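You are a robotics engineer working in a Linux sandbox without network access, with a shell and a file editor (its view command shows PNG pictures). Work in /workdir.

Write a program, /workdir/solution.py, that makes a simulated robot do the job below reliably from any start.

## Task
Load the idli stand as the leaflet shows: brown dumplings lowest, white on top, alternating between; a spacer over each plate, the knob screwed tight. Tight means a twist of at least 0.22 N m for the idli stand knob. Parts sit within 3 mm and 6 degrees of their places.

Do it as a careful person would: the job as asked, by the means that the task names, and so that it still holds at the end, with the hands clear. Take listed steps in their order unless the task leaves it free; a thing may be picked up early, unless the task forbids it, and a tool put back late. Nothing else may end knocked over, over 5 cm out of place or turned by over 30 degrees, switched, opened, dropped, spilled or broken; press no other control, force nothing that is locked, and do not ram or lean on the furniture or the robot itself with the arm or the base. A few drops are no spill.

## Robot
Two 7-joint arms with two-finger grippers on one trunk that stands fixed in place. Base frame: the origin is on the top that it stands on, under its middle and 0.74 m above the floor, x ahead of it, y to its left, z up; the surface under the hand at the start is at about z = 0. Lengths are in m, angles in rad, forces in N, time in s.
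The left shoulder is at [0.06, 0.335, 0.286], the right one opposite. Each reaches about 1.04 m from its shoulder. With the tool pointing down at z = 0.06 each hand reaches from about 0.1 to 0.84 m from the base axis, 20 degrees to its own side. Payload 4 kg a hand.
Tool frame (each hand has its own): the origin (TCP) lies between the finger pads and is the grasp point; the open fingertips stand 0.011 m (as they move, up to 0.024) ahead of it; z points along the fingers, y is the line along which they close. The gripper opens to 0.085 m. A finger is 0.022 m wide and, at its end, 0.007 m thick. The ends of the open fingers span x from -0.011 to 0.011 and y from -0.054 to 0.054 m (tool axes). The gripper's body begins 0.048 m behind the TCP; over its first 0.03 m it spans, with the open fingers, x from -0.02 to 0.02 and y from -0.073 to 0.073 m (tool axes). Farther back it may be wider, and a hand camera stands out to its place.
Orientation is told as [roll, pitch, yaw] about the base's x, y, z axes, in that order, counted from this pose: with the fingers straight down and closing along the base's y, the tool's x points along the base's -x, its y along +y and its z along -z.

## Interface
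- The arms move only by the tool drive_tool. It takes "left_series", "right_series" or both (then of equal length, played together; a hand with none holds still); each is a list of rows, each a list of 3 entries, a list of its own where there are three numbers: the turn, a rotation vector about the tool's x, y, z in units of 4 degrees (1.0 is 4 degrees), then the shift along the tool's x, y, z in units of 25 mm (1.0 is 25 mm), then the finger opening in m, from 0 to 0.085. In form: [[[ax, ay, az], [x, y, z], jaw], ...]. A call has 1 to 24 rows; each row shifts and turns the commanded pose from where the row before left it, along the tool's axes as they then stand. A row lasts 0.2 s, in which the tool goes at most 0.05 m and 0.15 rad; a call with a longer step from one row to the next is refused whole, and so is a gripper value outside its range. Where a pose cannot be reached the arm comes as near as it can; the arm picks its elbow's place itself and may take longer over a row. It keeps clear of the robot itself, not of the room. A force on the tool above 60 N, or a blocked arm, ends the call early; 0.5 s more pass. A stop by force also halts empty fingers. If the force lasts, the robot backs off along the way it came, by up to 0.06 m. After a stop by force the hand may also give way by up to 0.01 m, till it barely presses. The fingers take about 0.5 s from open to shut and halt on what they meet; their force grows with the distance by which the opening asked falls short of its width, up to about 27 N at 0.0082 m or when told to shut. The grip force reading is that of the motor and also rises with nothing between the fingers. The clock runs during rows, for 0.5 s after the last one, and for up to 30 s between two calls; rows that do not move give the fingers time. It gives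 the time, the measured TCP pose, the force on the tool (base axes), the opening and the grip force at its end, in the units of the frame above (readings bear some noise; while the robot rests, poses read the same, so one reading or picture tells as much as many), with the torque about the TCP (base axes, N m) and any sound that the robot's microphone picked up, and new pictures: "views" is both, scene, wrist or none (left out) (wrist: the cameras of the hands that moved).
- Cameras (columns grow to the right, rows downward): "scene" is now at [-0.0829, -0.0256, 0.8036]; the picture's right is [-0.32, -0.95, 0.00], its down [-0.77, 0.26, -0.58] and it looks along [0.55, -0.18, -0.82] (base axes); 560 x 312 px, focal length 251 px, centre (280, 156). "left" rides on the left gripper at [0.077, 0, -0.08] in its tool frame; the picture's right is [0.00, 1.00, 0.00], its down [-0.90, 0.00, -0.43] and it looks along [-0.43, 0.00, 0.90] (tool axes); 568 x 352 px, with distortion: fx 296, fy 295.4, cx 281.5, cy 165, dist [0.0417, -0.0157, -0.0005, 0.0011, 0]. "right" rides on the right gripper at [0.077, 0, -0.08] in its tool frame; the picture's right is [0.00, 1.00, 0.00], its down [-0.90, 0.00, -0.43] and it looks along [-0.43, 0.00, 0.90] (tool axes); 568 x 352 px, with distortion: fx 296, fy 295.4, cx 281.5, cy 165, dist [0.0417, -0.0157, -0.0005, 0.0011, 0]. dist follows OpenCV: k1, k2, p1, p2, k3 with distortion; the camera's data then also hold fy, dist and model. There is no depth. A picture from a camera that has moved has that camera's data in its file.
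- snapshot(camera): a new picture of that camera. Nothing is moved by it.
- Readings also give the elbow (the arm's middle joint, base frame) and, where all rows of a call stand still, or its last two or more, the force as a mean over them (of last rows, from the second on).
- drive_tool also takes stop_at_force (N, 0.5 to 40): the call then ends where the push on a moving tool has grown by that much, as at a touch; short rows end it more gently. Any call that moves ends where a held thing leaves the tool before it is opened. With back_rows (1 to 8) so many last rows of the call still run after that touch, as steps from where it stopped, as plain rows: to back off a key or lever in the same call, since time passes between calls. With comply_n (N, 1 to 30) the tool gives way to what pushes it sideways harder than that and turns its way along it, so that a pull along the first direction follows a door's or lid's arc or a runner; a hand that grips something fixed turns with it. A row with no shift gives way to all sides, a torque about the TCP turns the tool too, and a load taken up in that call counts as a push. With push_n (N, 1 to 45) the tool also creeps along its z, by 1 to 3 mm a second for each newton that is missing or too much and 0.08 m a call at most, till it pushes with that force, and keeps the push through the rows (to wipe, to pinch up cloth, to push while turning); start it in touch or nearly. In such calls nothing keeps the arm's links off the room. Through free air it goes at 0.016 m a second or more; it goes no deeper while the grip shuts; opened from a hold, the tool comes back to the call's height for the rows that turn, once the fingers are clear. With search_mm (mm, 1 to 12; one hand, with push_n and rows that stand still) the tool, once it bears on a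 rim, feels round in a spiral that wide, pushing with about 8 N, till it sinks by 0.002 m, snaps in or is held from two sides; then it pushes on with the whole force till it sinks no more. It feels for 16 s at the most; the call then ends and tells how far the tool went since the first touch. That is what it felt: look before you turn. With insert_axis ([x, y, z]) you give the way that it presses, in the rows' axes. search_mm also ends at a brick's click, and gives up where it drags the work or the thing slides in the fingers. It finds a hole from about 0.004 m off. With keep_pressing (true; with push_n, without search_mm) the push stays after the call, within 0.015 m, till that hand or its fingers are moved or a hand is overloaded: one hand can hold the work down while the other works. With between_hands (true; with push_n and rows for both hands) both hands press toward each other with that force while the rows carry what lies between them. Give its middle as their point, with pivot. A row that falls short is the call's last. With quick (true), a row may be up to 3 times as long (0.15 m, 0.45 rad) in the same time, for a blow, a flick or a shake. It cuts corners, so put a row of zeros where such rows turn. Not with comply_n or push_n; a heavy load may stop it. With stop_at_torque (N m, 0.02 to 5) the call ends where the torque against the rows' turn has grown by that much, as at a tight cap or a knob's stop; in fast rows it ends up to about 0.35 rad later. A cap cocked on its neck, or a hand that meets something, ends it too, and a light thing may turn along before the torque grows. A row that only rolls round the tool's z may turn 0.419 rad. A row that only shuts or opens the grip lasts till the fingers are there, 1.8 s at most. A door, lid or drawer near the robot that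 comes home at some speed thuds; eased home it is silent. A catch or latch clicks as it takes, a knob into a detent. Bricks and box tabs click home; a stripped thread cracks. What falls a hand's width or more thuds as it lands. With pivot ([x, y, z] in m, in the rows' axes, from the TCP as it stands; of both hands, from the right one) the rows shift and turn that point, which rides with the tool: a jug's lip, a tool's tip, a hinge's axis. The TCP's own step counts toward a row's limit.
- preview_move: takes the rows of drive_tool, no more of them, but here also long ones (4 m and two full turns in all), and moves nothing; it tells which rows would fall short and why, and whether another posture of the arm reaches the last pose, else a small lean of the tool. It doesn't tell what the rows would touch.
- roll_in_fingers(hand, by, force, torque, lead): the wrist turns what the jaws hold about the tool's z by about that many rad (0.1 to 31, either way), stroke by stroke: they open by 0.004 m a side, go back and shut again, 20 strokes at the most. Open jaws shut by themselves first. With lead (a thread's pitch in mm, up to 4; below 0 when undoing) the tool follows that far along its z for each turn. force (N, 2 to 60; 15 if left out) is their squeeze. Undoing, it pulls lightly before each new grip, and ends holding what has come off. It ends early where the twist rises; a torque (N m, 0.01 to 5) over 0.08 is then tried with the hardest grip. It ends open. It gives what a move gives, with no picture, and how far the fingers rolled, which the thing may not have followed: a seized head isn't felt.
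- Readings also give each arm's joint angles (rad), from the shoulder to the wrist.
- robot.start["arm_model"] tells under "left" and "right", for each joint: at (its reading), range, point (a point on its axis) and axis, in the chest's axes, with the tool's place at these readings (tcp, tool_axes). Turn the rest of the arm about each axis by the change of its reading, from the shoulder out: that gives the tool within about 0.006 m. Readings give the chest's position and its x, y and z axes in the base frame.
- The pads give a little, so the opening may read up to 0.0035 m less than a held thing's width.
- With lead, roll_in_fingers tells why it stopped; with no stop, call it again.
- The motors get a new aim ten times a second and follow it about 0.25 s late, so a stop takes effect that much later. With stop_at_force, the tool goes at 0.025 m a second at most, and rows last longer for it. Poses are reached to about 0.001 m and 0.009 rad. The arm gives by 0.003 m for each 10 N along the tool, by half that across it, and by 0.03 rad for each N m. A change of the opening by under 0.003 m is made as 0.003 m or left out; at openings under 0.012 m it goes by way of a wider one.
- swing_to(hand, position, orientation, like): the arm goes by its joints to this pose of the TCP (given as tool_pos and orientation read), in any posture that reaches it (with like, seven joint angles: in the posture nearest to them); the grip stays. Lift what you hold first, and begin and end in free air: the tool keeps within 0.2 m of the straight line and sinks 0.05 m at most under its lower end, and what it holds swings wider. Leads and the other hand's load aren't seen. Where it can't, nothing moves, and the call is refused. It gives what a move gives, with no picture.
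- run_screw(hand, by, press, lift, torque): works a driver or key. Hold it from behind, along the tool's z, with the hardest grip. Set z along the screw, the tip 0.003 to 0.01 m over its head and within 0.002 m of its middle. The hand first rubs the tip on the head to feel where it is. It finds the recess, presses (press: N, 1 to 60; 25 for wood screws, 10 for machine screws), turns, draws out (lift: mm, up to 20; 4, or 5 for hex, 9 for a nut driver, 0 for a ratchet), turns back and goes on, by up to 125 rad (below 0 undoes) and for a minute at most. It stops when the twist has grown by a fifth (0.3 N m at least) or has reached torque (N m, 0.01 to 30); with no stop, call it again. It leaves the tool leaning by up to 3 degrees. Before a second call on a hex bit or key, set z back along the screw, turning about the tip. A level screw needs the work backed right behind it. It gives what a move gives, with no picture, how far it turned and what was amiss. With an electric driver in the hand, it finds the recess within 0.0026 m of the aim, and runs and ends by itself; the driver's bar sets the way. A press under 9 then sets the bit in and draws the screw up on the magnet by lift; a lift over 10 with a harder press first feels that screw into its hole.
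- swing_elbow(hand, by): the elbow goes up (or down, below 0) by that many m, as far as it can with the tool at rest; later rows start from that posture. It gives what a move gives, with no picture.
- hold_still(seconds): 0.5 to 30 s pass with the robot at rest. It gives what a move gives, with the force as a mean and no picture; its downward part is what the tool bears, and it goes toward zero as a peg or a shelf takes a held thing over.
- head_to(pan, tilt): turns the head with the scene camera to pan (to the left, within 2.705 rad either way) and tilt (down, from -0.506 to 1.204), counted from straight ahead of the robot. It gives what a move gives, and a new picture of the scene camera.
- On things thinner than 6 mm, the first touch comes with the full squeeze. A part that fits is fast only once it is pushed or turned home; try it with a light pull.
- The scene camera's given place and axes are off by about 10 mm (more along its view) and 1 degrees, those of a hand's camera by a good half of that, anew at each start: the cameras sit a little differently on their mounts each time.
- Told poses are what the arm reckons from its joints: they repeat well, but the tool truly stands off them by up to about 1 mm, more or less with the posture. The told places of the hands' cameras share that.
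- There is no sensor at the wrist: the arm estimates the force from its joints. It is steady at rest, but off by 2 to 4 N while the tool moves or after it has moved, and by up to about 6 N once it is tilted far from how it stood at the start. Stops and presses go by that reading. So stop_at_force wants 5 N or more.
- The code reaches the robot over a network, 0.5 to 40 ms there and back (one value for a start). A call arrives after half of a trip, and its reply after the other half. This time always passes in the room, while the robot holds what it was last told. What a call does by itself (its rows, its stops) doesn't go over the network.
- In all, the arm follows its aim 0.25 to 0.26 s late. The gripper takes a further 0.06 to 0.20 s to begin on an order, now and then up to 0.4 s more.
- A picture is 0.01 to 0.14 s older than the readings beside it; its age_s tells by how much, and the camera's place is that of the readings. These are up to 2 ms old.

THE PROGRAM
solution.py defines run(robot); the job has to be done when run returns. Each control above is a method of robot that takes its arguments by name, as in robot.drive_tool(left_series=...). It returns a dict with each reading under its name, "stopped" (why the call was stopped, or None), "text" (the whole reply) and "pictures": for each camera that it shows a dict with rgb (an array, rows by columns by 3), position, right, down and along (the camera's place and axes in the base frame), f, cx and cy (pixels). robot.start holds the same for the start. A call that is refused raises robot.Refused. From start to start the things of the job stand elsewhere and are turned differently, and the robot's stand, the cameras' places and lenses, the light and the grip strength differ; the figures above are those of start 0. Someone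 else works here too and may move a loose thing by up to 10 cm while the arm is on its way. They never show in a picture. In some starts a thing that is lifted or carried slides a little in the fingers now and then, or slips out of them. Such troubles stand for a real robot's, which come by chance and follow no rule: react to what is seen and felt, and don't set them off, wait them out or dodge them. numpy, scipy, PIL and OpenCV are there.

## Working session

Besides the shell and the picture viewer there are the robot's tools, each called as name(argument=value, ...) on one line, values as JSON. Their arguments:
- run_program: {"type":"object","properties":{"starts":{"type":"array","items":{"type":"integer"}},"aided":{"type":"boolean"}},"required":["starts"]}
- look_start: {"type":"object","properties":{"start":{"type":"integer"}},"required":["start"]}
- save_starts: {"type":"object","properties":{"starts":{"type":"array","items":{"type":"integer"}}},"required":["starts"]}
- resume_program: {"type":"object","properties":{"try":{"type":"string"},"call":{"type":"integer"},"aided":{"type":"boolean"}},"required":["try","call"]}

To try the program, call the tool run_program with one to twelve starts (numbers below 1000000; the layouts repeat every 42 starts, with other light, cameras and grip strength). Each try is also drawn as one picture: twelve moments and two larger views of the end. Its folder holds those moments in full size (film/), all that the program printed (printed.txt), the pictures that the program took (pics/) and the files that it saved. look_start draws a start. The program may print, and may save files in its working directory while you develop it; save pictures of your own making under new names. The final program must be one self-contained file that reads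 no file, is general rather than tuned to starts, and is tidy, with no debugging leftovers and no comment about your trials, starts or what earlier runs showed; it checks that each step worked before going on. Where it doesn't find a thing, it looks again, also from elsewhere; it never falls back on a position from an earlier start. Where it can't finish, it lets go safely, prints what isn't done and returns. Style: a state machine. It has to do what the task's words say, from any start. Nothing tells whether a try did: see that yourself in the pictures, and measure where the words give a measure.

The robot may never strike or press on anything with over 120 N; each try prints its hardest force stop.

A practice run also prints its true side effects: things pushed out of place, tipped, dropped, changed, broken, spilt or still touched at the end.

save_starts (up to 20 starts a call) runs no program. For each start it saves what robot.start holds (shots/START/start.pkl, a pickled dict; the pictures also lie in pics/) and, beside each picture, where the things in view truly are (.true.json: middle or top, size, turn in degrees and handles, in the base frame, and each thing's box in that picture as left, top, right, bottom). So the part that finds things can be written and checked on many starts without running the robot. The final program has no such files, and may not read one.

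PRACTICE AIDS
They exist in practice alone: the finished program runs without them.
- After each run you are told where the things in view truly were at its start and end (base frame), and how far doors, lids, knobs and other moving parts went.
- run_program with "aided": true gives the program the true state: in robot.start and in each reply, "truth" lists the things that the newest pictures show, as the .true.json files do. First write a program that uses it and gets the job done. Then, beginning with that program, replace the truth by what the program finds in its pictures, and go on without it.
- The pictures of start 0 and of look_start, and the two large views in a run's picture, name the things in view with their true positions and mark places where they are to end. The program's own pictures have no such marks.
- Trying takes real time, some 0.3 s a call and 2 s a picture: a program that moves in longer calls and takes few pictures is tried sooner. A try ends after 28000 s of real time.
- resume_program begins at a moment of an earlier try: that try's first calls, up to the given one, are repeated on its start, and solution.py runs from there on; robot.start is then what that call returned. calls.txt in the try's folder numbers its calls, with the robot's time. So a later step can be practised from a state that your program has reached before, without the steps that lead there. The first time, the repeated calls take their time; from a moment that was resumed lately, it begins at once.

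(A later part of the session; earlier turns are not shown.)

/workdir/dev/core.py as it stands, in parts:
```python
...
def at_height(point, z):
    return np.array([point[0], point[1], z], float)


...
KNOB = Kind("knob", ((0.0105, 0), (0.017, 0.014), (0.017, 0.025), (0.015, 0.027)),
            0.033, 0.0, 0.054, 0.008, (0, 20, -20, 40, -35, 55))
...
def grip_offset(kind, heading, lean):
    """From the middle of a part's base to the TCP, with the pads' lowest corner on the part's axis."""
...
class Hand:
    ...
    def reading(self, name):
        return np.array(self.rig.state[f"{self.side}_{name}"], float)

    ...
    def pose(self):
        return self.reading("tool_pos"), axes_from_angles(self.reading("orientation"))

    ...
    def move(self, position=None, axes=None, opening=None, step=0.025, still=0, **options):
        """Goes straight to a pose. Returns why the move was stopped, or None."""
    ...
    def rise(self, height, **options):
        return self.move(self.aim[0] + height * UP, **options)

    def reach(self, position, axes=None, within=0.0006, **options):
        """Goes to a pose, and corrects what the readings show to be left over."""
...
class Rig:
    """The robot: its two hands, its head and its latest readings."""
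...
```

```bash
cd /workdir; cat src/e_room.py src/f_things.py src/g_plan.py
```

```text
# ---------------------------------------------------------------- the room

TABLE_SIZE = np.array([1.35, 0.87])
LEAFLET_WIDTH, LEAFLET_DEPTH, LEAFLET_LEAN, LEAFLET_HEIGHT = 0.42, 0.215, 0.145, 0.266
TRAY_SIZE, TRAY_RIM = np.array([0.292, 0.224]), 0.013


@dataclass
class Patch:
    """A rectangle lying level: its middle, the heading of its length, its length and width."""
    centre: np.ndarray
    heading: float
    size: np.ndarray

    def local(self, points):
        return (np.asarray(points) - self.centre) @ turn(2, self.heading)

    def world(self, points):
        return np.asarray(points, float) @ turn(2, self.heading).T + self.centre

    def inset(self, points):
        """How far inside the rectangle the points are; negative outside."""
        return (self.size / 2 - np.abs(self.local(points)[..., :2])).min(-1)


def level_grid(centre, half, step, z=0.0):
    ticks = np.arange(-half, half + step / 2, step)
    x, y = np.meshgrid(centre[0] + ticks, centre[1] + ticks)
    return np.stack([x, y, np.full_like(x, z)], -1)


def vote(views, measure, points):
    """The mean of a per-pixel measure over the views that show each point; 0 where none does."""
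    total, weight = np.zeros(points.shape[:-1]), np.zeros(points.shape[:-1])
    for view in views:
        pixels = view.project(points)
        shown = view.shows(pixels)
        total += shown * view.sample(measure(view), pixels)
        weight += shown
    return total / np.maximum(weight, 1)


def best_patch(score, grid, size, headings):
    """The rectangle of this size that collects most of a score given on a level grid."""
    step = grid[0, 1, 0] - grid[0, 0, 0]
    middle = (len(score) - 1) / 2
    box = tuple(int(n) for n in 2 * np.round(size / step / 2 - 0.5) + 1)
    best = (-np.inf, None)
    for heading in headings:
        spin = cv2.getRotationMatrix2D((middle, middle), heading / DEG, 1)
        turned = cv2.warpAffine(score.astype(np.float32), spin, score.shape)
        _, value, _, cell = cv2.minMaxLoc(cv2.boxFilter(turned, -1, box, borderType=cv2.BORDER_CONSTANT))
        if value > best[0]:
            centre = grid.mean((0, 1)) + turn(2, heading) @ np.r_[(np.array(cell) - middle) * step, 0]
            best = (value, Patch(at_height(centre, 0), heading, size))
    return best


def woodiness(view):
    """From -0.4 on grey things to 1 on the table's top."""
    return np.clip((view.warmth - np.percentile(view.warmth, 12) - 0.26) / 0.15, -0.4, 1).astype(np.float32)


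def leafiness(view):
    """From -1 to 1 on the green leaf of the tray."""
    return np.clip((-view.redness - 0.07) / 0.08, -1, 1)


def find_table(views):
    grid = level_grid((0.2, 0), 1.5, 0.01)
    return best_patch(vote(views, woodiness, grid), grid, TABLE_SIZE, np.arange(0, 180, 1.5) * DEG)[1]


def find_leaflet(views, table):
    """The table turned so that its y axis points to the leaflet's side, and the leaflet's footprint."""
    across = np.linspace(-1, 1, 21) * LEAFLET_WIDTH / 2
    sheet = np.array([(x, LEAFLET_LEAN * s, LEAFLET_HEIGHT * s) for x in across for s in (0.04, 0.12, 0.2, 0.3)])
    before = np.array([(x, -0.012, 0) for x in across])
    beside = np.array([(side * (LEAFLET_WIDTH / 2 + out), LEAFLET_LEAN * s, LEAFLET_HEIGHT * s)
                       for side in (-1, 1) for out in (0.012, 0.03) for s in np.linspace(0, 0.3, 8)])
    points = np.vstack([sheet, before, beside])
    weights = np.r_[np.full(len(sheet), -1.0), np.full(len(before), 2.0), np.full(len(beside), 1.0)]
    feet = np.array([(x, table.size[1] / 2 - LEAFLET_DEPTH + y, 0)
                     for x in np.arange(-0.45, 0.45, 0.01) for y in np.arange(-0.04, 0.041, 0.005)])
    options = []
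    for heading in (table.heading, table.heading + np.pi):
        turned = Patch(table.centre, heading, table.size)
        scores = vote(views, woodiness, turned.world(feet[:, None] + points)) @ weights
        options.append((scores.max(), turned, feet[scores.argmax()]))
    _, table, foot = max(options, key=lambda option: option[0])
    centre = table.world(foot + [0, LEAFLET_DEPTH / 2, 0])
    return table, Patch(centre, table.heading, np.array([LEAFLET_WIDTH, LEAFLET_DEPTH]))


# ---------------------------------------------------------------- the parts

PLATE_FACE, HUB_TOP, HUB_RADIUS, BORE_RADIUS = 0.012, 0.026, 0.011, 0.0045
WELL_CIRCLE, WELL_FLOOR = 0.046, 0.003
COLLAR_TOP, ROD_TOP, ROD_RADIUS, TIER = 0.022, 0.163, 0.004, 0.044
TRAY_FLOOR = 0.004


@dataclass(frozen=True)
class Kind:
    """A kind of part: its shape and how it is held."""
    name: str
    profile: tuple          # (radius, height) points of its outline, from the base up
    width: float            # between the fingers when held
    squeeze: float          # the opening asked for to hold it
    clear: float            # the opening with which the fingers go round it
    bite: float             # how far above its base the fingers end
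    leans: tuple            # leans of the tool in degrees, the best first

    @property
    def radius(self):
        return max(r for r, _ in self.profile)

    @property
    def height(self):
        return self.profile[-1][1]


DUMPLING_PROFILE = ((0.011, 0), (0.0165, 0.005), (0.0185, 0.012), (0.0165, 0.019), (0.009, 0.027), (0.001, 0.033))
DUMPLING_LEANS = (0, 10, -10, 20, -20, 30, -30, 40)
PLATE = Kind("plate", ((0.078, 0), (0.082, PLATE_FACE), (HUB_RADIUS, HUB_TOP)),
             0.022, 0.0, 0.044, 0.0147, (40, 47, 34, 54, 61))
SPACER = Kind("spacer", ((0.011, 0), (0.011, 0.018)), 0.022, 0.0, 0.042, 0.003, (40, 47, 34, 54, 61))
KNOB = Kind("knob", ((0.0105, 0), (0.017, 0.014), (0.017, 0.025), (0.015, 0.027)),
            0.033, 0.0, 0.054, 0.008, (0, 20, -20, 40, -35, 55))
BROWN = Kind("brown dumpling", DUMPLING_PROFILE, 0.035, 0.031, 0.048, 0.0085, DUMPLING_LEANS)
WHITE = Kind("white dumpling", DUMPLING_PROFILE, 0.035, 0.031, 0.048, 0.0085, DUMPLING_LEANS)
STAND = Kind("stand", ((0.062, 0), (0.062, 0.003), (HUB_RADIUS, COLLAR_TOP)),
             0.008, 0.0, 0.040, 0.100, (70, 80, 60))
DUMPLINGS = (BROWN, WHITE)


@dataclass(eq=False)
class Thing:
    kind: Kind
    at: np.ndarray          # the middle of its base
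    yaw: float = 0.0        # of a plate: the heading of its steam holes
    axis: np.ndarray = field(default_factory=lambda: UP.copy())

    def posts(self):
        """Upright cylinders (x, y, radius, top) that hold it."""
        x, y, z = self.at
        if self.kind is PLATE:
            return [(x, y, PLATE.radius, z + PLATE_FACE), (x, y, HUB_RADIUS, z + HUB_TOP)]
        if self.kind is STAND:
            return [(x, y, STAND.radius, 0.008), (x, y, 0.035, 0.016), (x, y, HUB_RADIUS, COLLAR_TOP),
                    (x, y, ROD_RADIUS, ROD_TOP)]
        return [(x, y, self.kind.radius, z + self.kind.height)]

    def balls(self):
        """Balls that hold it, for when it is carried."""
        if self.kind is PLATE:
            rim = np.vstack([ring(0.071, 0.008, 16), ring(0.035, 0.008, 6)])
            return np.c_[self.at + rim, np.full(len(rim), 0.012)]
        if self.kind is STAND:
            return np.c_[self.at + ring(0.052, 0.010, 12), np.full(12, 0.010)]
        return np.array([[*(self.at + self.axis * self.kind.height / 2), self.kind.radius + 0.002]])


def grip_offset(kind, heading, lean):
    """From the middle of a part's base to the TCP, with the pads' lowest corner on the part's axis."""
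    axes = tool_axes(heading, lean)
    tip = fingertip(kind.width)
    corner = -0.011 * np.clip(lean / (35 * DEG), -1, 1)
    offset = -axes[..., 0] * corner - axes[..., 2] * tip
    offset[..., 2] = kind.bite + tip * np.cos(lean) + 0.011 * abs(np.sin(lean))
    return offset


# ---------------------------------------------------------------- obstacles and planning

class Obstacles:
    """The table's top, upright cylinders, convex solids and balls."""

    def __init__(self):
        self.posts, self.solids, self.balls = [], [], []

    def add_solid(self, patch, faces, margin):
        """A convex solid from (outward normal, point on the face) pairs in a patch's frame."""
        normals = np.array([np.divide(n, np.linalg.norm(n)) for n, _ in faces]) @ turn(2, patch.heading).T
        points = patch.world([point for _, point in faces])
        self.solids.append((normals, (normals * points).sum(1) + margin))

    def add_box(self, patch, top, margin, lean=0.0):
        """A box on a patch; its face on the -y side leans back by `lean` over its height."""
        x, y = patch.size / 2
        self.add_solid(patch, [((1, 0, 0), (x, 0, 0)), ((-1, 0, 0), (-x, 0, 0)), ((0, 1, 0), (0, y, 0)),
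                               ((0, -top, lean), (0, -y, 0)), ((0, 0, 1), (0, 0, top))], margin)

    def clearance(self, balls, posts=()):
        """The least distance of any of the balls (..., n, 4) from the obstacles and further posts."""
        balls = np.asarray(balls, np.float32)
        x, y, z = balls[..., 0], balls[..., 1], balls[..., 2]
        least = z.copy()
        for px, py, radius, top in np.array(self.posts + list(posts), np.float32).reshape(-1, 4):
            aside, above = np.hypot(x - px, y - py) - radius, z - top
            outside = np.hypot(np.maximum(aside, 0), np.maximum(above, 0))
            least = np.minimum(least, outside + np.minimum(np.maximum(aside, above), 0))
        for normals, offsets in self.solids:
            least = np.minimum(least, np.max([balls[..., :3] @ n - d for n, d in zip(normals, offsets)], 0))
        for bx, by, bz, radius in np.array(self.balls, np.float32).reshape(-1, 4):
            least = np.minimum(least, np.sqrt((x - bx) ** 2 + (y - by) ** 2 + (z - bz) ** 2) - radius)
        return np.nan_to_num((least - balls[..., 3]).min(-1), nan=-1.0)


def own_column(arm):
    """The arm's fixed lower part, which its hand has to keep off."""
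    return [(*arm.shoulder[:2], 0.060, 0.20), (*arm.shoulder[:2], 0.066, arm.shoulder[2] + 0.06)]


def arm_clearance(arm, obstacles, joints, hand):
    position, axes, elbow, wrist = arm.forward(joints)
    return np.minimum(obstacles.clearance(arm.link_balls(elbow, wrist)),
                      obstacles.clearance(carried(hand, position, axes), own_column(arm)))


@dataclass
class Postures:
    """For each of some tool paths and each wrist branch, the best way for an arm to follow it."""
    cost: np.ndarray        # (paths, 2); inf where there is none
    joints: np.ndarray      # (paths, 2, 7) at the last point of the path


def postures(arm, obstacles, points, axes, hand, room=0.002):
    """Rates straight tool paths, given as points (paths, n, 3) with fixed tool axes (paths, 3, 3)."""
    twists, flips = np.array([0, 0.35, -0.35, 0.7, -0.7, 1.1, -1.1]), np.array([1, -1])
    joints = arm.inverse(points[:, None, None], axes[:, None, None, None],
                         twists[:, None], flips[:, None, None])
    slack = arm.slack(joints).min(-1)
    with np.errstate(invalid="ignore"):
        jump = np.abs(np.diff(joints, axis=-2)).max((-1, -2), initial=0)
        fine = (slack > 0.1) & (jump < 0.8)
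    cost = np.full(fine.shape, np.inf)
    paths = np.flatnonzero(fine.any((1, 2)))
    if len(paths):
        spare = np.full(len(points), -1.0)
        spare[paths] = obstacles.clearance(carried(hand, points[paths], axes[paths, None]),
                                           own_column(arm)).min(-1)
        fine &= (spare > room)[:, None, None]
        path, _, twist = np.nonzero(fine)
        good = joints[fine]
        links = obstacles.clearance(arm.link_balls(*arm.forward(good)[2:])).min(-1, initial=1)

        def short(value, enough):
            return np.maximum(0, 1 - value / enough) ** 2

        cost[fine] = np.where(links < 0.005, np.inf, (
            3 * short(slack[fine], 0.5) + 3 * short(good[..., 3].min(-1), 0.8)
            + 2 * short(np.abs(good[..., 5]).min(-1), 0.45) + 3 * short(spare[path], 0.015)
            + 2 * short(links, 0.06) + 0.4 * twists[twist] ** 2 + 0.5 * jump[fine]))
    best = cost.argmin(-1)[..., None]
    return Postures(np.take_along_axis(cost, best, -1)[..., 0],
                    np.take_along_axis(joints[..., -1, :], best[..., None], -2)[..., 0, :])


def travel_cost(a, b):
    """A measure for the swing between two sets of joint angles."""
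    return np.sqrt((((a - b) * [1.5, 1.5, 1.2, 1.0, 0.7, 0.7, 0.4]) ** 2).sum(-1))


def joint_line(a, b, step=0.035):
    return np.linspace(a, b, 2 + int(travel_cost(a, b) / step))


def route(arm, obstacles, start, goal, hand, upright=None):
    """Joint angles to swing through from start to goal, or None.

    With `upright`, a direction in the tool frame, that direction is kept pointing roughly up.
    """
    ends = arm_clearance(arm, obstacles, np.array([start, goal]), hand)

    def passable(joints, tilt):
        need = np.minimum(0.022, np.minimum(ends[0] - 0.002 + 0.04 * travel_cost(joints, start),
                                            ends[1] - 0.002 + 0.04 * travel_cost(joints, goal)))
        fine = arm_clearance(arm, obstacles, joints, hand) > need
        return fine if upright is None else fine & ((arm.forward(joints)[1] @ upright)[:, 2] > np.cos(tilt))

    def raised(joints):
        position, axes = arm.forward(joints)[:2]
        inward = np.r_[(arm.shoulder - position)[:2], 0]
        shifts = np.array([rise * UP + share * inward for rise in (0.06, 0.13, 0.22) for share in (0, 0.2, -0.2)])
        return arm.inverse(position + shifts, axes, joints[2] * arm.sign[2], np.sign(joints[5]))

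    random = np.random.default_rng(0)
    for tilt, count, spread in ((20 * DEG, 150, 0.25), (45 * DEG, 300, 0.5), (np.pi, 500, 0.9)):
        between = start + random.random((count, 1)) * (goal - start) + random.normal(0, spread, (count, 7))
        nodes = np.vstack([raised(start), raised(goal), between])
        nodes = nodes[arm.slack(nodes) > 0.1]
        nodes = np.vstack([start, goal, nodes[passable(nodes, tilt)][:70]])
        lengths = travel_cost(nodes[:, None], nodes[None]) + 0.3
        checked = set()
        for _ in range(250):
            distance, before = dijkstra(lengths, indices=1, return_predecessors=True)
            if not np.isfinite(distance[0]):
                break
            path = [0]
            while path[-1] != 1:
                path.append(before[path[-1]])
            for a, b in zip(path, path[1:]):
                if (a, b) not in checked and not passable(joint_line(nodes[a], nodes[b])[1:], tilt).all():
                    lengths[a, b] = lengths[b, a] = np.inf
                    break
                checked.add((a, b))
            else:
                return [stop for a, b in zip(path, path[1:]) for stop in short_swings(arm, nodes[a], nodes[b])]
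    return None


def short_swings(arm, a, b):
    """Splits a swing until the tool stays close to the straight line in each part."""
    path = arm.forward(np.linspace(a, b, 11))[0]
    stray = np.linalg.norm(path - np.linspace(path[0], path[-1], 11), axis=1).max()
    sag = min(path[0, 2], path[-1, 2]) - path[:, 2].min()
    if stray < 0.11 and sag < 0.03 and np.abs(a - b).max() < 2.6:
        return [b]
    return short_swings(arm, a, (a + b) / 2) + short_swings(arm, (a + b) / 2, b)
```

```bash
cd /workdir; cat src/h_world.py src/k_rig.py dev/build.py dev/x1.py; tail -20 solution.py | head -5
```

```text
# ---------------------------------------------------------------- what stands where

HEADINGS = np.arange(36) * 10 * DEG
TRUNK = [(0.0, 0.0, 0.065, 0.03), (0.0, 0.0, 0.060, 0.72), (0.03, 0.0, 0.045, 0.35)]
HEAD = [(-0.05, 0.0, 0.80, 0.13)]


@dataclass
class Transfer:
    """One way to take a part and put it somewhere else."""
    cost: float
    side: str
    lean: float
    pick_heading: float
    pick_joints: np.ndarray
    place_heading: float
    place_joints: np.ndarray


class World:
    """The program's picture of the table, and the planning that rests on it."""

    def __init__(self, arms):
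        self.arms = arms
        self.table = self.leaflet = self.tray = self.stand = None
        self.loose = []         # parts that lie about
        self.stack = []         # parts that are on the stand
        self.parked = {}        # side: joint angles at which that arm waits

    def things(self):
        return self.loose + self.stack + ([self.stand] if self.stand else [])

    def obstacles(self, other_arm=None, without=()):
        """Everything but the given things; `other_arm` is the (side, joints) of the resting arm."""
        found = Obstacles()
        found.posts += TRUNK
        found.balls += HEAD
        shoulders = self.table.local([arm.shoulder for arm in self.arms.values()])
        for normal, edge in (((0, 1, 0), self.table.size[1] / 2), ((1, 0, 0), self.table.size[0] / 2 + 0.02),
                             ((-1, 0, 0), self.table.size[0] / 2 + 0.02)):
            wall = np.multiply(normal, max(edge, (shoulders @ normal).max() + 0.11))
            found.add_solid(self.table, [(np.negative(normal), wall)], 0.0)
        found.add_box(self.leaflet, LEAFLET_HEIGHT, 0.010, LEAFLET_LEAN)
        if self.tray:
            found.add_box(self.tray, TRAY_FLOOR, 0.0)
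            for axis in (0, 1):
                for sign in (-1, 1):
                    size, middle = self.tray.size.copy(), np.zeros(3)
                    size[axis], middle[axis] = 0.008, sign * (size[axis] / 2 - 0.004)
                    found.add_box(Patch(self.tray.world(middle), self.tray.heading, size), TRAY_RIM, 0.0)
        for thing in self.things():
            if thing not in without:
                found.posts += thing.posts()
        if other_arm:
            arm = self.arms[other_arm[0]]
            found.posts += own_column(arm)
            position, axes, elbow, wrist = arm.forward(other_arm[1])
            coarse = np.array([(0.01, 0, z, 0.085) for z in (-0.04, -0.11, -0.18, -0.25)])
            found.balls += list(np.vstack([arm.link_balls(elbow, wrist), carried(coarse, position, axes)])
                                + [0, 0, 0, 0.02])
        return found

    def around(self, side, without=()):
        """The obstacles for one arm while the other one is parked."""
        other = opposite(side)
        return self.obstacles((other, self.parked[other]), without)

    def choose_parking(self):
        """Folds each arm high over its base, turned as far outward as the walls allow."""
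        obstacles = self.obstacles()
        for side, arm in self.arms.items():
            outward = np.sign(arm.shoulder[1]) * np.arange(-0.3, 1.21, 0.1)
            joints = np.array([(pan, lift, 0, 1.55 - lift, 0, 1.6, 0)
                               for pan in outward for lift in (-0.15, 0.05, -0.35)]) * arm.sign
            room = arm_clearance(arm, obstacles, joints, hand_balls(0.085))
            away = joints[:, 0] * arm.sign[0] * np.sign(arm.shoulder[1])
            self.parked[side] = joints[np.argmax(np.minimum(room, 0.08) + 0.02 * away - 0.01 * joints[:, 1])]

    def approaches(self, side, thing, lean, headings, hover, obstacles):
        """Rates straight ways down onto a part, from `hover` above the grip."""
        grips = thing.at + grip_offset(thing.kind, headings, lean)
        rises = np.linspace(0, hover, 4)[:, None] * UP
        return postures(self.arms[side], obstacles, grips[:, None] + rises, tool_axes(headings, lean),
                        hand_balls(thing.kind.clear))

    def hover(self, goal):
        """How far above its place a part is brought before it goes straight down."""
        if gap(goal.at, self.stand.at) < PLATE.radius and goal.kind is not STAND:
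            return max(ROD_TOP + 0.025 - goal.at[2], 0.06)
        return 0.06

    def transfers(self, thing, goal, joints, leans=None):
        """The ways to bring a part to a goal, the best first; `joints` is how the arms stand."""
        options = []
        shift = goal.yaw - thing.yaw if thing.kind is PLATE else 0.0
        for side in SIDES:
            obstacles = self.around(side, [thing])
            for rank, lean in enumerate(np.multiply(leans or thing.kind.leans, DEG)):
                pick = self.approaches(side, thing, lean, HEADINGS, PICK_HOVER, obstacles)
                if not np.isfinite(pick.cost).any():
                    continue
                place = self.approaches(side, goal, lean, HEADINGS + shift, self.hover(goal), obstacles)
                first, second = pick.joints.reshape(-1, 7), place.joints.reshape(-1, 7)
                total = (0.25 * rank + pick.cost.reshape(-1, 1) + place.cost.reshape(1, -1)
                         + 0.1 * travel_cost(first, joints[side])[:, None]
                         + 0.3 * travel_cost(first[:, None], second[None]))
                total = np.nan_to_num(total, nan=np.inf, posinf=np.inf)
                steps = np.arange(len(first)) // 2
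                if thing.kind is PLATE and not np.isnan(goal.yaw):
                    total[(steps[:, None] - steps) % (len(HEADINGS) // 4) != 0] = np.inf
                for i in np.argsort(total.min(1))[:3]:
                    j = total[i].argmin()
                    if np.isfinite(total[i, j]):
                        options.append(Transfer(total[i, j], side, lean, HEADINGS[steps[i]], first[i],
                                                HEADINGS[steps[j]] + shift, second[j]))
        return sorted(options, key=lambda option: option.cost)


PICK_HOVER = 0.09


def opposite(side):
    return SIDES[1 - SIDES.index(side)]


def well_of(plate, index):
    return plate.at + WELL_CIRCLE * flat(plate.yaw + (45 + 90 * index) * DEG) + WELL_FLOOR * UP


# ---------------------------------------------------------------- moving and looking

class Trouble(Exception):
    """A step did not go as planned; the state machine looks again and tries anew."""


def finger_hulls(opening):
    """Corner points, in the tool frame, of convex pieces that cover the fingers in a picture."""
    tip, half = fingertip(opening), opening / 2
    pad = [(x, half + y, tip - z) for x in (-0.0115, 0.0115) for y in (-0.0005, 0.008) for z in (-0.0005, 0.04)]
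    link = [(x, y, z) for x in (-0.015, 0.015) for y, z in (
        (half + 0.002, tip - 0.022), (half + 0.016, tip - 0.018), (0.075, -0.055), (0.005, -0.06))]
    return [np.array(piece) * (1, side, 1) for piece in (pad, link) for side in (-1, 1)]


class Hand:
    """One arm with its gripper and camera."""

    def __init__(self, rig, side):
        self.rig, self.side = rig, side
        self.arm = Arm(rig.robot.start, side)
        self.mount = np.zeros(6)
        self.opening = 0.085
        self.aim = self.pose

    def reading(self, name):
        return np.array(self.rig.state[f"{self.side}_{name}"], float)

    @property
    def pose(self):
        return self.reading("tool_pos"), axes_from_angles(self.reading("orientation"))

    @property
    def joints(self):
        return self.reading("joint angles")

    @property
    def width(self):
        return float(self.reading("width"))

    def move(self, position=None, axes=None, opening=None, step=0.025, still=0, **options):
        """Goes straight to a pose. Returns why the move was stopped, or None."""
        start, start_axes = self.aim
        position = start if position is None else np.array(position, float)
        axes = start_axes if axes is None else axes
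        self.opening = self.opening if opening is None else float(opening)
        spin = rotation_vector(start_axes.T @ axes)
        count = max(1, int(np.ceil(max(np.linalg.norm(position - start) / step, np.linalg.norm(spin) / 0.1))))
        rows = [[(spin / count / (4 * DEG)).tolist(),
                 ((position - start) / count / 0.025 @ start_axes @ rotation(spin * i / count)).tolist(),
                 self.opening] for i in range(count)]
        rows += [[[0, 0, 0], [0, 0, 0], self.opening]] * still
        stopped = None
        while rows and not stopped:
            stopped = self.rig.call("drive_tool", **{f"{self.side}_series": rows[:24]}, **options)["stopped"]
            rows = rows[24:]
        there = np.linalg.norm(self.pose[0] - position) < 0.004
        self.aim = (position, axes) if there and not stopped and "push_n" not in options else self.pose
        return stopped

    def rise(self, height, **options):
        return self.move(self.aim[0] + height * UP, **options)

    def reach(self, position, axes=None, within=0.0006, **options):
        """Goes to a pose, and corrects what the readings show to be left over."""
        stopped = self.move(position, axes, **options)
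        for _ in range(3):
            error = position - self.pose[0]
            if stopped or np.linalg.norm(error) > 0.005:
                raise Trouble(f"the {self.side} hand did not get there ({stopped or 'out of reach'})")
            if np.abs(error).max() < within:
                break
            stopped = self.move(self.aim[0] + 0.8 * error)

    def grip(self, opening):
        self.move(opening=opening, still=1)

    def swing(self, joints):
        position, axes = self.arm.forward(joints)[:2]
        reply = self.rig.call("swing_to", hand=self.side, position=position.tolist(),
                              orientation=angles_from_axes(axes).tolist(), like=joints.tolist())
        self.aim = position, axes
        if reply["stopped"] or np.linalg.norm(self.pose[0] - position) > 0.008:
            self.aim = self.pose
            raise Trouble(f"the {self.side} arm's swing was stopped ({reply['stopped']})")

    def look(self):
        view = View(self.rig.robot.snapshot(camera=self.side)["pictures"][self.side], self.mount)
        return self.rig.masked(view, self)


class Rig:
    """The robot: its two hands, its head and its latest readings."""

    def __init__(self, robot):
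        self.robot = robot
        self.state = robot.start
        self.hands = {side: Hand(self, side) for side in SIDES}

    def call(self, name, **arguments):
        try:
            self.state = getattr(self.robot, name)(**arguments)
        except self.robot.Refused as refusal:
            raise Trouble(f"{name} was refused ({refusal})") from None
        return self.state

    def masked(self, view, carrier=None):
        """Marks where the robot itself shows in a picture taken by a hand or by the head."""
        view.hide(np.array([(x, y, z, 0.7 * radius) for x, y, radius, top in TRUNK[1:]
                            for z in np.arange(0.02, top, 0.04)] + [(0, 0, 0.01, 0.06)]))
        for hand in self.hands.values():
            view.hide(np.array([(*hand.arm.shoulder[:2], z, 0.06) for z in np.arange(0.02, 0.32, 0.04)]))
            if hand is not carrier:
                view.hide(hand.arm.balls(hand.joints, hand_balls(hand.width)))
        if carrier:
            position, axes = view.tool = carrier.pose
            for piece in finger_hulls(carrier.width):
                outline = view.project(position + piece @ axes.T).astype(np.int32)
                cv2.fillConvexPoly(view.hidden, cv2.convexHull(outline), 255)
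        return view

    def look_from_head(self, pan, tilt):
        return self.masked(View(self.call("head_to", pan=pan, tilt=tilt)["pictures"]["scene"]))

import glob,sys
core=''.join(open(f).read() for f in sorted(glob.glob('/workdir/src/*.py'))).rstrip()+'\n'
open('/workdir/dev/core.py','w').write(core)
extra=''.join('\n\n'+open('/workdir/dev/'+f).read() for f in sys.argv[1:] if f!='final')
if len(sys.argv)>1: open('/workdir/solution.py','w').write(core+extra)
import pickle
KINDS={'idli stand foot':STAND,'idli plate':PLATE,'brass spacer':SPACER,'ragi dumpling':BROWN,'rice dumpling':WHITE}
def from_truth(t):
    k=KINDS[t['name']]; th=Thing(k,at_height(t['centre'],t['centre'][2]-k.height/2 if k is not STAND else 0),np.radians(t['yaw'])); th.tilt=t['tilt']; th.raw=t; return th
class X:
    def __init__(s,robot):
        s.rig=Rig(robot); s.robot=robot; s.W=W=World({h:s.rig.hands[h].arm for h in SIDES}); s.n=0; s.pics={}
        v=s.rig.masked(View(robot.start['pictures']['scene']))
        W.table,W.leaflet=find_leaflet([v],find_table([v]))
        g=level_grid((0.3,0),0.8,0.005,0.004)
        W.tray=best_patch(vote([v],leafiness,g)+0.5,g,TRAY_SIZE-0.02,np.arange(0,180,2)*DEG)[1]; W.tray.size=TRAY_SIZE
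        L=[from_truth(t) for t in robot.start['truth'] if t['name'] in KINDS]
        W.stand=[t for t in L if t.kind is STAND][0]; W.loose=[t for t in L if t.kind is not STAND]
        W.choose_parking()
    def snap(s,h,name):
        r=s.robot.snapshot(camera=h); H=s.rig.hands[h]
        s.pics[f'{s.n:03d}_{name}']=dict(pic=r['pictures'][h],pose=H.pose,width=H.width,truth=r.get('truth'),side=h); 
        cv2.imwrite(f'{s.n:03d}_{name}.png',r['pictures'][h]['rgb'][:,:,::-1]); s.n+=1
        pickle.dump(s.pics,open('pics.pkl','wb'))
        return [from_truth(t) for t in r['truth'] if t['name'] in KINDS]
    def near(s,L,t):
        c=[u for u in L if u.kind is t.kind]
        return min(c,key=lambda u:np.linalg.norm(u.at-t.at)) if c else None
    def travel(s,h,goal,load=None):
        o=opposite(h); O=s.rig.hands[o]; H=s.rig.hands[h]
        if travel_cost(O.joints,s.W.parked[o])>0.3:
            for q in route(O.arm,s.W.obstacles((h,H.joints),[load]),O.joints,s.W.parked[o],hand_balls(0.085)): O.swing(q)
        balls=hand_balls(H.width); up=None
        if load:
            p,R=H.pose; b=load.balls(); b[:,:3]=(b[:,:3]-p)@R; balls=np.vstack([balls,b]); up=R.T@UP
        for q in route(H.arm,s.W.around(h,[load]),H.joints,goal,balls,up):
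            H.swing(q)
            if np.abs(H.joints-q).max()>0.15: print('  posture off',(H.joints-q).round(2))
    def rep(s,H,tag):
        st=s.rig.state; print(f'  {tag:8s}',H.pose[0],'F',H.reading('ft_force'),'w',H.width,H.reading('grasp_force'),st['stopped'] or '',[l for l in st['text'].split('\n') if 'heard' in l] or '')
    def pick(s,t,o,dz=0,true=True):
        H=s.rig.hands[o.side]; k=t.kind; H.grip(0.085); s.travel(o.side,o.pick_joints)
        u=s.near(s.snap(o.side,'pre_'+k.name[:5]),t)
        if true:
            if gap(u.at,t.at)>0.01: print('  moved',t.at,u.at); t.at=u.at; return False
            t.at=u.at
        G=t.at+grip_offset(k,o.pick_heading,o.lean)+dz*UP
        H.reach(G+0.03*UP,opening=k.clear); H.reach(G,step=0.008,stop_at_force=8); H.grip(k.squeeze); s.rep(H,'grip')
        st=H.rise(PICK_HOVER,step=0.015); s.rep(H,'lifted')
        if st and 'left the tool' in st:
            H.grip(0.085); H.move(H.arm.forward(o.pick_joints)[0]); u=s.near(s.snap(o.side,'lost'),t); print('  lost',t.at,u.at,u.tilt); t.at=u.at; return False
        u=s.near(s.snap(o.side,'held_'+k.name[:5]),Thing(k,t.at+PICK_HOVER*UP))
        t.at=t.at+PICK_HOVER*UP
        if u: print('  in hand',(1000*(u.at-(H.pose[0]-grip_offset(k,o.pick_heading,o.lean)))).round(1),u.tilt)
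        return True
    def thread(s,t,goal,o):
        H=s.rig.hands[o.side]; k=t.kind; s.travel(o.side,o.place_joints,t)
        L=s.snap(o.side,'over_'+k.name[:5]); u=s.near(L,s.W.stand)
        if u: s.W.stand.at=u.at
        goal.at[:2]=s.W.stand.at[:2]
        off=grip_offset(k,o.place_heading,o.lean)
        H.reach(at_height(goal.at,ROD_TOP+0.004)+off,step=0.01); s.snap(o.side,'tip_'+k.name[:5])
        seat=goal.at[2]+off[2]
        for _ in range(5):
            st=H.move(at_height(H.aim[0],seat-0.002),step=0.005,stop_at_force=6); s.rep(H,'down')
            if H.pose[0][2]<seat+0.003: break
            H.move(still=2,push_n=8,search_mm=4,insert_axis=(H.pose[1].T@-UP).tolist()); s.rep(H,'search')
        H.grip(k.clear); H.move(s.W.arms[o.side].forward(o.place_joints)[0]); H.grip(0.085)
        u=s.near(s.snap(o.side,'done_'+k.name[:5]),goal); print('  placed',u.at,round(u.yaw/DEG),u.tilt)
        goal.at=u.at; goal.yaw=u.yaw; s.W.loose.remove(t); s.W.stack.append(goal)
    def J(s): return {h:s.rig.hands[h].joints for h in SIDES}
    def best(s,kind,goal,leans=None):
        c=[(o[0],t) for t in [t for t in s.W.loose if t.kind is kind][:3] for o in [s.W.transfers(t,goal,s.J(),leans)] if o]
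        return min(c,key=lambda x:x[0].cost)
    def ring_step(s,kind,goal):
        while True:
            o,t=s.best(kind,goal); print(kind.name,o.side,round(o.lean/DEG),t.at)
            if s.pick(t,o): break
        s.thread(t,goal,o)


def run(robot):
    np.set_printoptions(precision=4,suppress=True)
    rig=Rig(robot); H=rig.hands['right']; n=[0]; H.opening=0.0; off=grip_offset(KNOB,0.,0.)
```

resume_program(try="015_start22", call=233, aided=true)

```text
start 22: the program ran to its end; ended at 420 s after 19 calls; force stops 0; side effects: idli dumpling5 broken; idli foot is still touched; picture: runs/017_start22/film.png
truly, at the start (base frame, m): idli stand foot middle [0.441, 0.159, 0.081], turned 78.0 degrees; idli plate middle [0.745, 0.066, 0.013], turned -178.0 degrees; brass spacer middle [0.515, -0.029, 0.009], turned 19.0 degrees; ragi dumpling middle [0.406, -0.028, 0.021], turned -173.0 degrees; ragi dumpling middle [0.348, -0.104, 0.021], turned -136.0 degrees; ragi dumpling middle [0.289, -0.18, 0.021], turned -99.0 degrees; ragi dumpling middle [0.204, -0.054, 0.021], turned -62.0 degrees; idli plate middle [0.684, -0.146, 0.013], turned -159.0 degrees; brass spacer middle [0.593, 0.126, 0.009], turned -103.0 degrees; ragi dumpling middle [0.424, -0.163, 0.021], turned -25.0 degrees; rice dumpling middle [0.339, -0.036, 0.021], turned 12.0 degrees; ragi dumpling middle [0.28, -0.113, 0.021], turned 49.0 degrees; rice dumpling middle [0.221, -0.189, 0.021], turned 86.0 degrees; idli plate middle [1.002, -0.066, 0.013], turned 168.0 degrees; brass spacer middle [0.219, 0.102, 0.009], turned -108.0 degrees; rice dumpling middle [0.415, -0.095, 0.021], turned 123.0 degrees
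truly, at the end (base frame, m): idli stand foot middle [0.441, 0.159, 0.081], turned 83.0 degrees; idli plate middle [0.441, 0.159, 0.035], turned -176.0 degrees; ragi dumpling middle [0.406, -0.028, 0.021], turned -173.0 degrees; ragi dumpling middle [0.478, 0.128, 0.128], turned -126.0 degrees; ragi dumpling middle [0.405, 0.189, 0.129], turned -11.0 degrees; ragi dumpling middle [0.204, -0.054, 0.021], turned -62.0 degrees; idli plate middle [0.44, 0.159, 0.079], turned -132.0 degrees; ragi dumpling middle [0.424, -0.163, 0.021], turned -25.0 degrees; rice dumpling middle [0.408, 0.124, 0.128], turned 83.0 degrees; ragi dumpling middle [0.28, -0.113, 0.021], turned 49.0 degrees; rice dumpling middle [0.221, -0.189, 0.021], turned 86.0 degrees; idli plate middle [0.441, 0.16, 0.123], turned -85.0 degrees; brass spacer middle [0.44, 0.159, 0.145], turned -159.0 degrees; rice dumpling middle [0.469, 0.194, 0.129], turned -140.0 degrees; rice dumpling middle [0.356, -0.171, 0.021], turned 160.0 degrees; rice dumpling middle [0.271, -0.045, 0.021], turned -163.0 degrees
back   [0.4411 0.1596] z 0.1668 F [ 1.8 -1.2  0. ] Tz 0.06 w 0.0353 42.9 q7 2.166 
touch  [0.4408 0.1593] z 0.1628 F [ 1.4 -1.1  1.4] Tz 0.05 w 0.0353 42.2 q7 2.162 ['stopped in row 4 (right hand): the force on the tool changed by as much as was a']
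turn   [0.4419 0.1598] z 0.1629 F [ 0.7 -1.2  4.8] Tz 0.04 w 0.0353 42.8 q7 -0.412 
turn   [0.4419 0.1598] z 0.1629 F [ 1.3 -0.9  4.5] Tz -0.02 w 0.0353 42.3 q7 -2.943 
    [([0.441, 0.159], 83.0, 0)] [-176.0, -132.0, -85.0]
regrip [0.4413 0.1594] z 0.1590 F [ 0.7 -1.5 -0.9] Tz 0.04 w 0.0 33.9 q7 2.154 
turn   [0.4413 0.1591] z 0.1557 F [-0.7 -2.7  4.6] Tz 0.02 w 0.0 33.0 q7 -0.435 
turn   [0.4413 0.159 ] z 0.1557 F [ 0.5 -1.8  4.6] Tz 0.08 w 0.0 33.5 q7 -2.958 
    [([0.441, 0.159], 83.0, 0)] [-176.0, -132.0, -85.0]
regrip [0.4409 0.1593] z 0.1522 F [ 1.2 -1.3 -0.6] Tz 0.02 w 0.0077 42.8 q7 2.183 
turn   [0.4412 0.1602] z 0.1505 F [ 0.7 -0.6  5.6] Tz -0.04 w 0.0073 42.8 q7 -0.387 
turn   [0.4406 0.159 ] z 0.1494 F [ 1.3 -0.7 -0.6] Tz 0.06 w 0.0077 42.1 q7 -1.916 ['stopped in row 6 (right hand): the torque grew by the amount asked; the commande']
    [([0.441, 0.159], 83.0, 0)] [-176.0, -132.0, -85.0]
```

```bash
cd /workdir/runs/017_start22; ls; cat printed.txt | cut -c1-200 | tail -20; python3 - <<'E'
import cv2,glob,numpy as np
fs=sorted(glob.glob('0*_s.png'))
im=[cv2.imread(f) for f in fs]
cv2.imwrite('/tmp/m.png',np.hstack(im))
E
```

```text
00_s.png
01_s.png
02_s.png
calls.txt
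film
film.png
pics
printed.txt
solution.py
back   [0.4411 0.1596] z 0.1668 F [ 1.8 -1.2  0. ] Tz 0.06 w 0.0353 42.9 q7 2.166 
touch  [0.4408 0.1593] z 0.1628 F [ 1.4 -1.1  1.4] Tz 0.05 w 0.0353 42.2 q7 2.162 ['stopped in row 4 (right hand): the force on the tool changed by as much as was a']
turn   [0.4419 0.1598] z 0.1629 F [ 0.7 -1.2  4.8] Tz 0.04 w 0.0353 42.8 q7 -0.412 
turn   [0.4419 0.1598] z 0.1629 F [ 1.3 -0.9  4.5] Tz -0.02 w 0.0353 42.3 q7 -2.943 
    [([0.441, 0.159], 83.0, 0)] [-176.0, -132.0, -85.0]
regrip [0.4413 0.1594] z 0.1590 F [ 0.7 -1.5 -0.9] Tz 0.04 w 0.0 33.9 q7 2.154 
turn   [0.4413 0.1591] z 0.1557 F [-0.7 -2.7  4.6] Tz 0.02 w 0.0 33.0 q7 -0.435 
turn   [0.4413 0.159 ] z 0.1557 F [ 0.5 -1.8  4.6] Tz 0.08 w 0.0 33.5 q7 -2.958 
    [([0.441, 0.159], 83.0, 0)] [-176.0, -132.0, -85.0]
regrip [0.4409 0.1593] z 0.1522 F [ 1.2 -1.3 -0.6] Tz 0.02 w 0.0077 42.8 q7 2.183 
turn   [0.4412 0.1602] z 0.1505 F [ 0.7 -0.6  5.6] Tz -0.04 w 0.0073 42.8 q7 -0.387 
turn   [0.4406 0.159 ] z 0.1494 F [ 1.3 -0.7 -0.6] Tz 0.06 w 0.0077 42.1 q7 -1.916 ['stopped in row 6 (right hand): the torque grew by the amount asked; the commande']
    [([0.441, 0.159], 83.0, 0)] [-176.0, -132.0, -85.0]
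```

View /tmp/m.png

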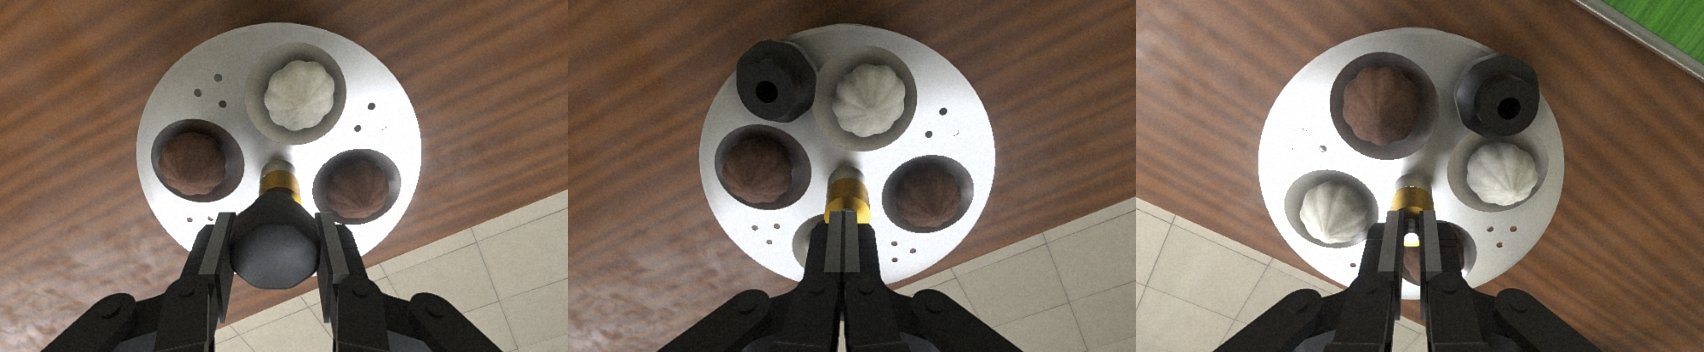

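```bash
cd /workdir/runs; for r in 014_start22 015_start22 016_start22; do echo == $r; tail -14 $r/printed.txt | cut -c1-330; done; tail -12 015_start22/calls.txt | cut -c1-220; tail -32 016_start22/solution.py | cut -c1-260
```

```text
== 014_start22
base z 0.1427754518090507
    [([0.444, 0.155, 0.081], 83.0, 0), ([0.444, 0.155, 0.035], -177.0, 0), ([0.443, 0.155, 0.079], -133.0, 0), ([0.443, 0.155, 0.123], -86.0, 1)]
roll     [0.4425 0.1558 0.1712] F [ 0.1 -1.1 -0.6] T [ 0.3  -0.06  0.06] w 0.0217 43.1 q7 0.115 t 402.4 ['heard: thud', 'fingers rolled: 3.316', 'strokes: 2', 'stopped: the grip shut on nothing']
base z 0.1401754518090507
    [([0.444, 0.155, 0.081], 83.0, 0), ([0.444, 0.155, 0.035], -177.0, 0), ([0.444, 0.156, 0.079], -133.0, 0), ([0.444, 0.156, 0.123], -87.0, 0)]
roll     [0.4429 0.1567 0.1702] F [-0.4 -0.3 -0.1] T [ 0.21 -0.05  0.06] w 0.0325 0.1 q7 -2.943 t 463.3 ['fingers rolled: 15.708', 'strokes: 6']
base z 0.1391754518090507
    [([0.444, 0.155, 0.081], 83.0, 0), ([0.444, 0.155, 0.035], -177.0, 0), ([0.444, 0.155, 0.079], -133.0, 0), ([0.444, 0.155, 0.123], -87.0, 0)]
roll     [0.4429 0.1557 0.1698] F [ 1.4 -0.5 -0.7] T [0.1  0.26 0.  ] w 0.0318 0.0 q7 -2.812 t 533.2 ['fingers rolled: 15.533', 'strokes: 6']
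base z 0.1387754518090507
    [([0.444, 0.155, 0.081], 83.0, 0), ([0.444, 0.155, 0.035], -177.0, 0), ([0.443, 0.156, 0.079], -134.0, 0), ([0.443, 0.156, 0.123], -88.0, 0)]
roll     [0.4424 0.1554 0.1707] F [ 0.2 -1.3 -1.1] T [0.25 0.15 0.11] w 0.0318 0.0 q7 -2.817 t 603.3 ['fingers rolled: 15.708', 'strokes: 6']
base z 0.1396754518090507
    [([0.444, 0.155, 0.081], 83.0, 0), ([0.443, 0.155, 0.035], -177.0, 0), ([0.443, 0.156, 0.079], -134.0, 0), ([0.443, 0.156, 0.123], -88.0, 0)]
== 015_start22
over     [0.4407 0.1585 0.199 ] F [ 0.8 -0.7 -1.1] T [ 0.16  0.16 -0.04] w 0.0353 42.6 q7 0.372 t 367.1 []
    [([0.441, 0.159], 83.0, 0)] [-176.0, -132.0, -85.0]
touch    [0.441  0.1584 0.1937] F [-0.2 -1.  -0.3] T [ 0.3  -0.04  0.02] w 0.0353 42.4 q7 0.374 t 368.6 ["stopped in row 5 (right hand): the force on the tool changed by as much as was asked; the commanded pose now lies on the row's line, as far along as the tool got"]
base z 0.16267545180905071
    [([0.441, 0.159], 83.0, 0)] [-176.0, -132.0, -85.0]
search   [0.44   0.1577 0.1927] F [-1.2  4.4  6. ] T [ 0.4  -0.09  0.04] w 0.0353 42.6 q7 0.38 t 385.8 ['the right tool went since the first touch: [-0.0011, -0.0008, -0.001]']
base z 0.1616754518090507
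    [([0.442, 0.16], 83.0, 0)] [-176.0, -132.0, -85.0]
roll     [0.4454 0.1433 0.1925] F [ 1.1 -1.8 -0.7] T [0.43 0.1  0.03] w 0.0514 0.2 q7 -2.911 t 449.4 ['fingers rolled: 15.882', 'strokes: 6']
base z 0.1614754518090507
    [([0.446, 0.143], 63.0, 0)] [164.0, -152.0, -105.0]
roll     [0.4461 0.1439 0.1908] F [ 0.  -0.8 -0.2] T [0.17 0.13 0.11] w 0.0514 0.0 q7 -2.789 t 510.0 ['fingers rolled: 12.392', 'strokes: 5']
base z 0.1597754518090507
    [([0.446, 0.143], 63.0, 0)] [164.0, -152.0, -105.0]
== 016_start22
(np.float64(0.0), array([-0.5485,  0.8944,  0.    ,  1.9904, -1.0592,  1.4838, -1.799 ]), array([0.4301, 0.2399, 0.1808]))
    [([0.446, 0.143], 63.0, 0)] [164.0, -152.0, -105.0]
roll     [0.4454 0.1441 0.19  ] F [ 0.3  0.4 -0.7] T [0.07 0.03 0.05] w 0.0525 0.1 q7 -1.676 t 585.8 ['fingers rolled: 11.345', 'strokes: 6']
    [([0.446, 0.143], -3.0, 0)] [98.0, 142.0, -172.0]
roll     [0.4443 0.1436 0.1896] F [ 0.9 -1.  -0.3] T [0.26 0.19 0.02] w 0.0528 0.1 q7 -1.164 t 647.6 ['fingers rolled: 12.008', 'strokes: 5']
    [([0.444, 0.143], 41.0, 0)] [141.0, -175.0, -128.0]
roll     [0.444  0.1423 0.1903] F [ 0.3 -1.8 -0.3] T [0.31 0.02 0.11] w 0.0514 0.0 q7 -2.744 t 709.1 ['fingers rolled: 11.17', 'strokes: 7']
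    [([0.444, 0.14], 89.0, 0)] [-171.0, -127.0, -81.0]
230 365.6 s drive_tool
231 366.4 s drive_tool
232 367.1 s drive_tool
233 367.1 s snapshot
234 368.6 s drive_tool
235 368.6 s snapshot
236 385.8 s drive_tool
237 385.8 s snapshot
238 449.4 s roll_in_fingers
239 449.4 s snapshot
240 510.0 s roll_in_fingers
241 510.0 s snapshot
    def best(s,kind,goal,leans=None):
        c=[(o[0],t) for t in [t for t in s.W.loose if t.kind is kind][:3] for o in [s.W.transfers(t,goal,s.J(),leans)] if o]
        return min(c,key=lambda x:x[0].cost)
    def ring_step(s,kind,goal):
        while True:
            o,t=s.best(kind,goal); print(kind.name,o.side,round(o.lean/DEG),t.at)
            if s.pick(t,o): break
        s.thread(t,goal,o)


def run(robot):
    np.set_printoptions(precision=4,suppress=True)
    rig=Rig(robot); H=rig.hands['right']; L=rig.hands['left']; n=[0]; H.opening=0.05
    def rep(tag): st=rig.state; print(f'{tag:8s}',H.pose[0],'F',H.reading('ft_force'),'T',H.reading('wrist_torque'),'w',H.width,H.reading('grasp_force'),'q7',H.joints[6],'t',st['t'],[l[:110] for l in st['text'].split('\n') if not l.startswith(('left_','right_'
    def snap(tag,cam='left'):
        r=robot.snapshot(camera=cam); cv2.imwrite(f'{n[0]:02d}_{tag}.png',r['pictures'][cam]['rgb'][:,:,::-1]); n[0]+=1
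        print('   ',[(t['centre'][:2],t['yaw'],t['tilt']) for t in r['truth'] if 'foot' in t['name'] or 'knob' in t['name']],[t['yaw'] for t in r['truth'] if 'plate' in t['name']])
    S=np.array([0.446,0.143,0.16]); hd=-1.1; R=tool_axes(hd,110*DEG)
    R=tool_axes(hd,np.pi/2+0.1); cam=S-0.17*flat(hd); p=cam-R@[0.077,0,-0.08]
    R=tool_axes(hd,75*DEG)@turn(2,np.pi/2); cam=S-0.20*flat(hd)+0.03*UP; p=cam-R@[0.077,0,-0.08]
    best=None
    for roll in (np.pi/2,-np.pi/2):
      for hd in np.arange(-2.2,0.3,0.1):
        R=tool_axes(hd,78*DEG)@turn(2,roll); look=R@[-0.43,0,0.9]; p=S-0.2*look-R@[0.077,0,-0.08]
        po=postures(L.arm,Obstacles(),p[None,None],R[None],hand_balls(0.085))
        if best is None or po.cost.min()<best[0]: best=(po.cost.min(),po.joints[0,po.cost[0].argmin()],p)
    print(best)
    ob=Obstacles(); ob.posts+=TRUNK+[(0.446,0.143,0.09,0.6)]
    for q in route(L.arm,ob,L.joints,best[1],hand_balls(0.085)): L.swing(q)
    snap('side')
    for i in range(3):
        rig.call('roll_in_fingers',hand='right',by=12,force=15,torque=0.3,lead=1.25); rep('roll'); snap('roll')
```

```bash
cd /workdir; cat > dev/x1b.py <<'E'
def run(robot):
    np.set_printoptions(precision=4,suppress=True)
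    rig=Rig(robot); H=rig.hands['right']; n=[0]; H.opening=0.0; off=grip_offset(KNOB,0.,0.)
    log=open('log.txt','w')
    def snap(tag,cam='right'):
        r=robot.snapshot(camera=cam); cv2.imwrite(f'{n[0]:02d}_{tag}.png',r['pictures'][cam]['rgb'][:,:,::-1]); n[0]+=1
        print('   ',[(t['centre'][:2],t['yaw'],t['tilt']) for t in r['truth'] if 'foot' in t['name'] or 'knob' in t['name']],H.width)
    S=np.array([0.441,0.159,0]); R=H.pose[1]
    for dy in (-3,-2,-1,0,1,2,3):
        row=[]
        for dx in (-3,-2,-1,0,1,2,3):
            P=S+np.array([dx,dy,0])*1e-3
            H.reach(at_height(P,0.1655)+off,R,within=0.0004)
            H.move(at_height(H.aim[0],0.157+off[2]),step=0.002,stop_at_force=6)
            p=H.pose[0]-off-S; F=H.reading('ft_force')
            row.append('%5.1f'%(p[2]*1e3)); print(dx,dy,(p*1e3).round(1),F,file=log)
            H.rise(0.004)
        print(dy,' '.join(row)); 
    snap('end')
E
python3 dev/build.py x1b.py
```

```text
(no output)
```

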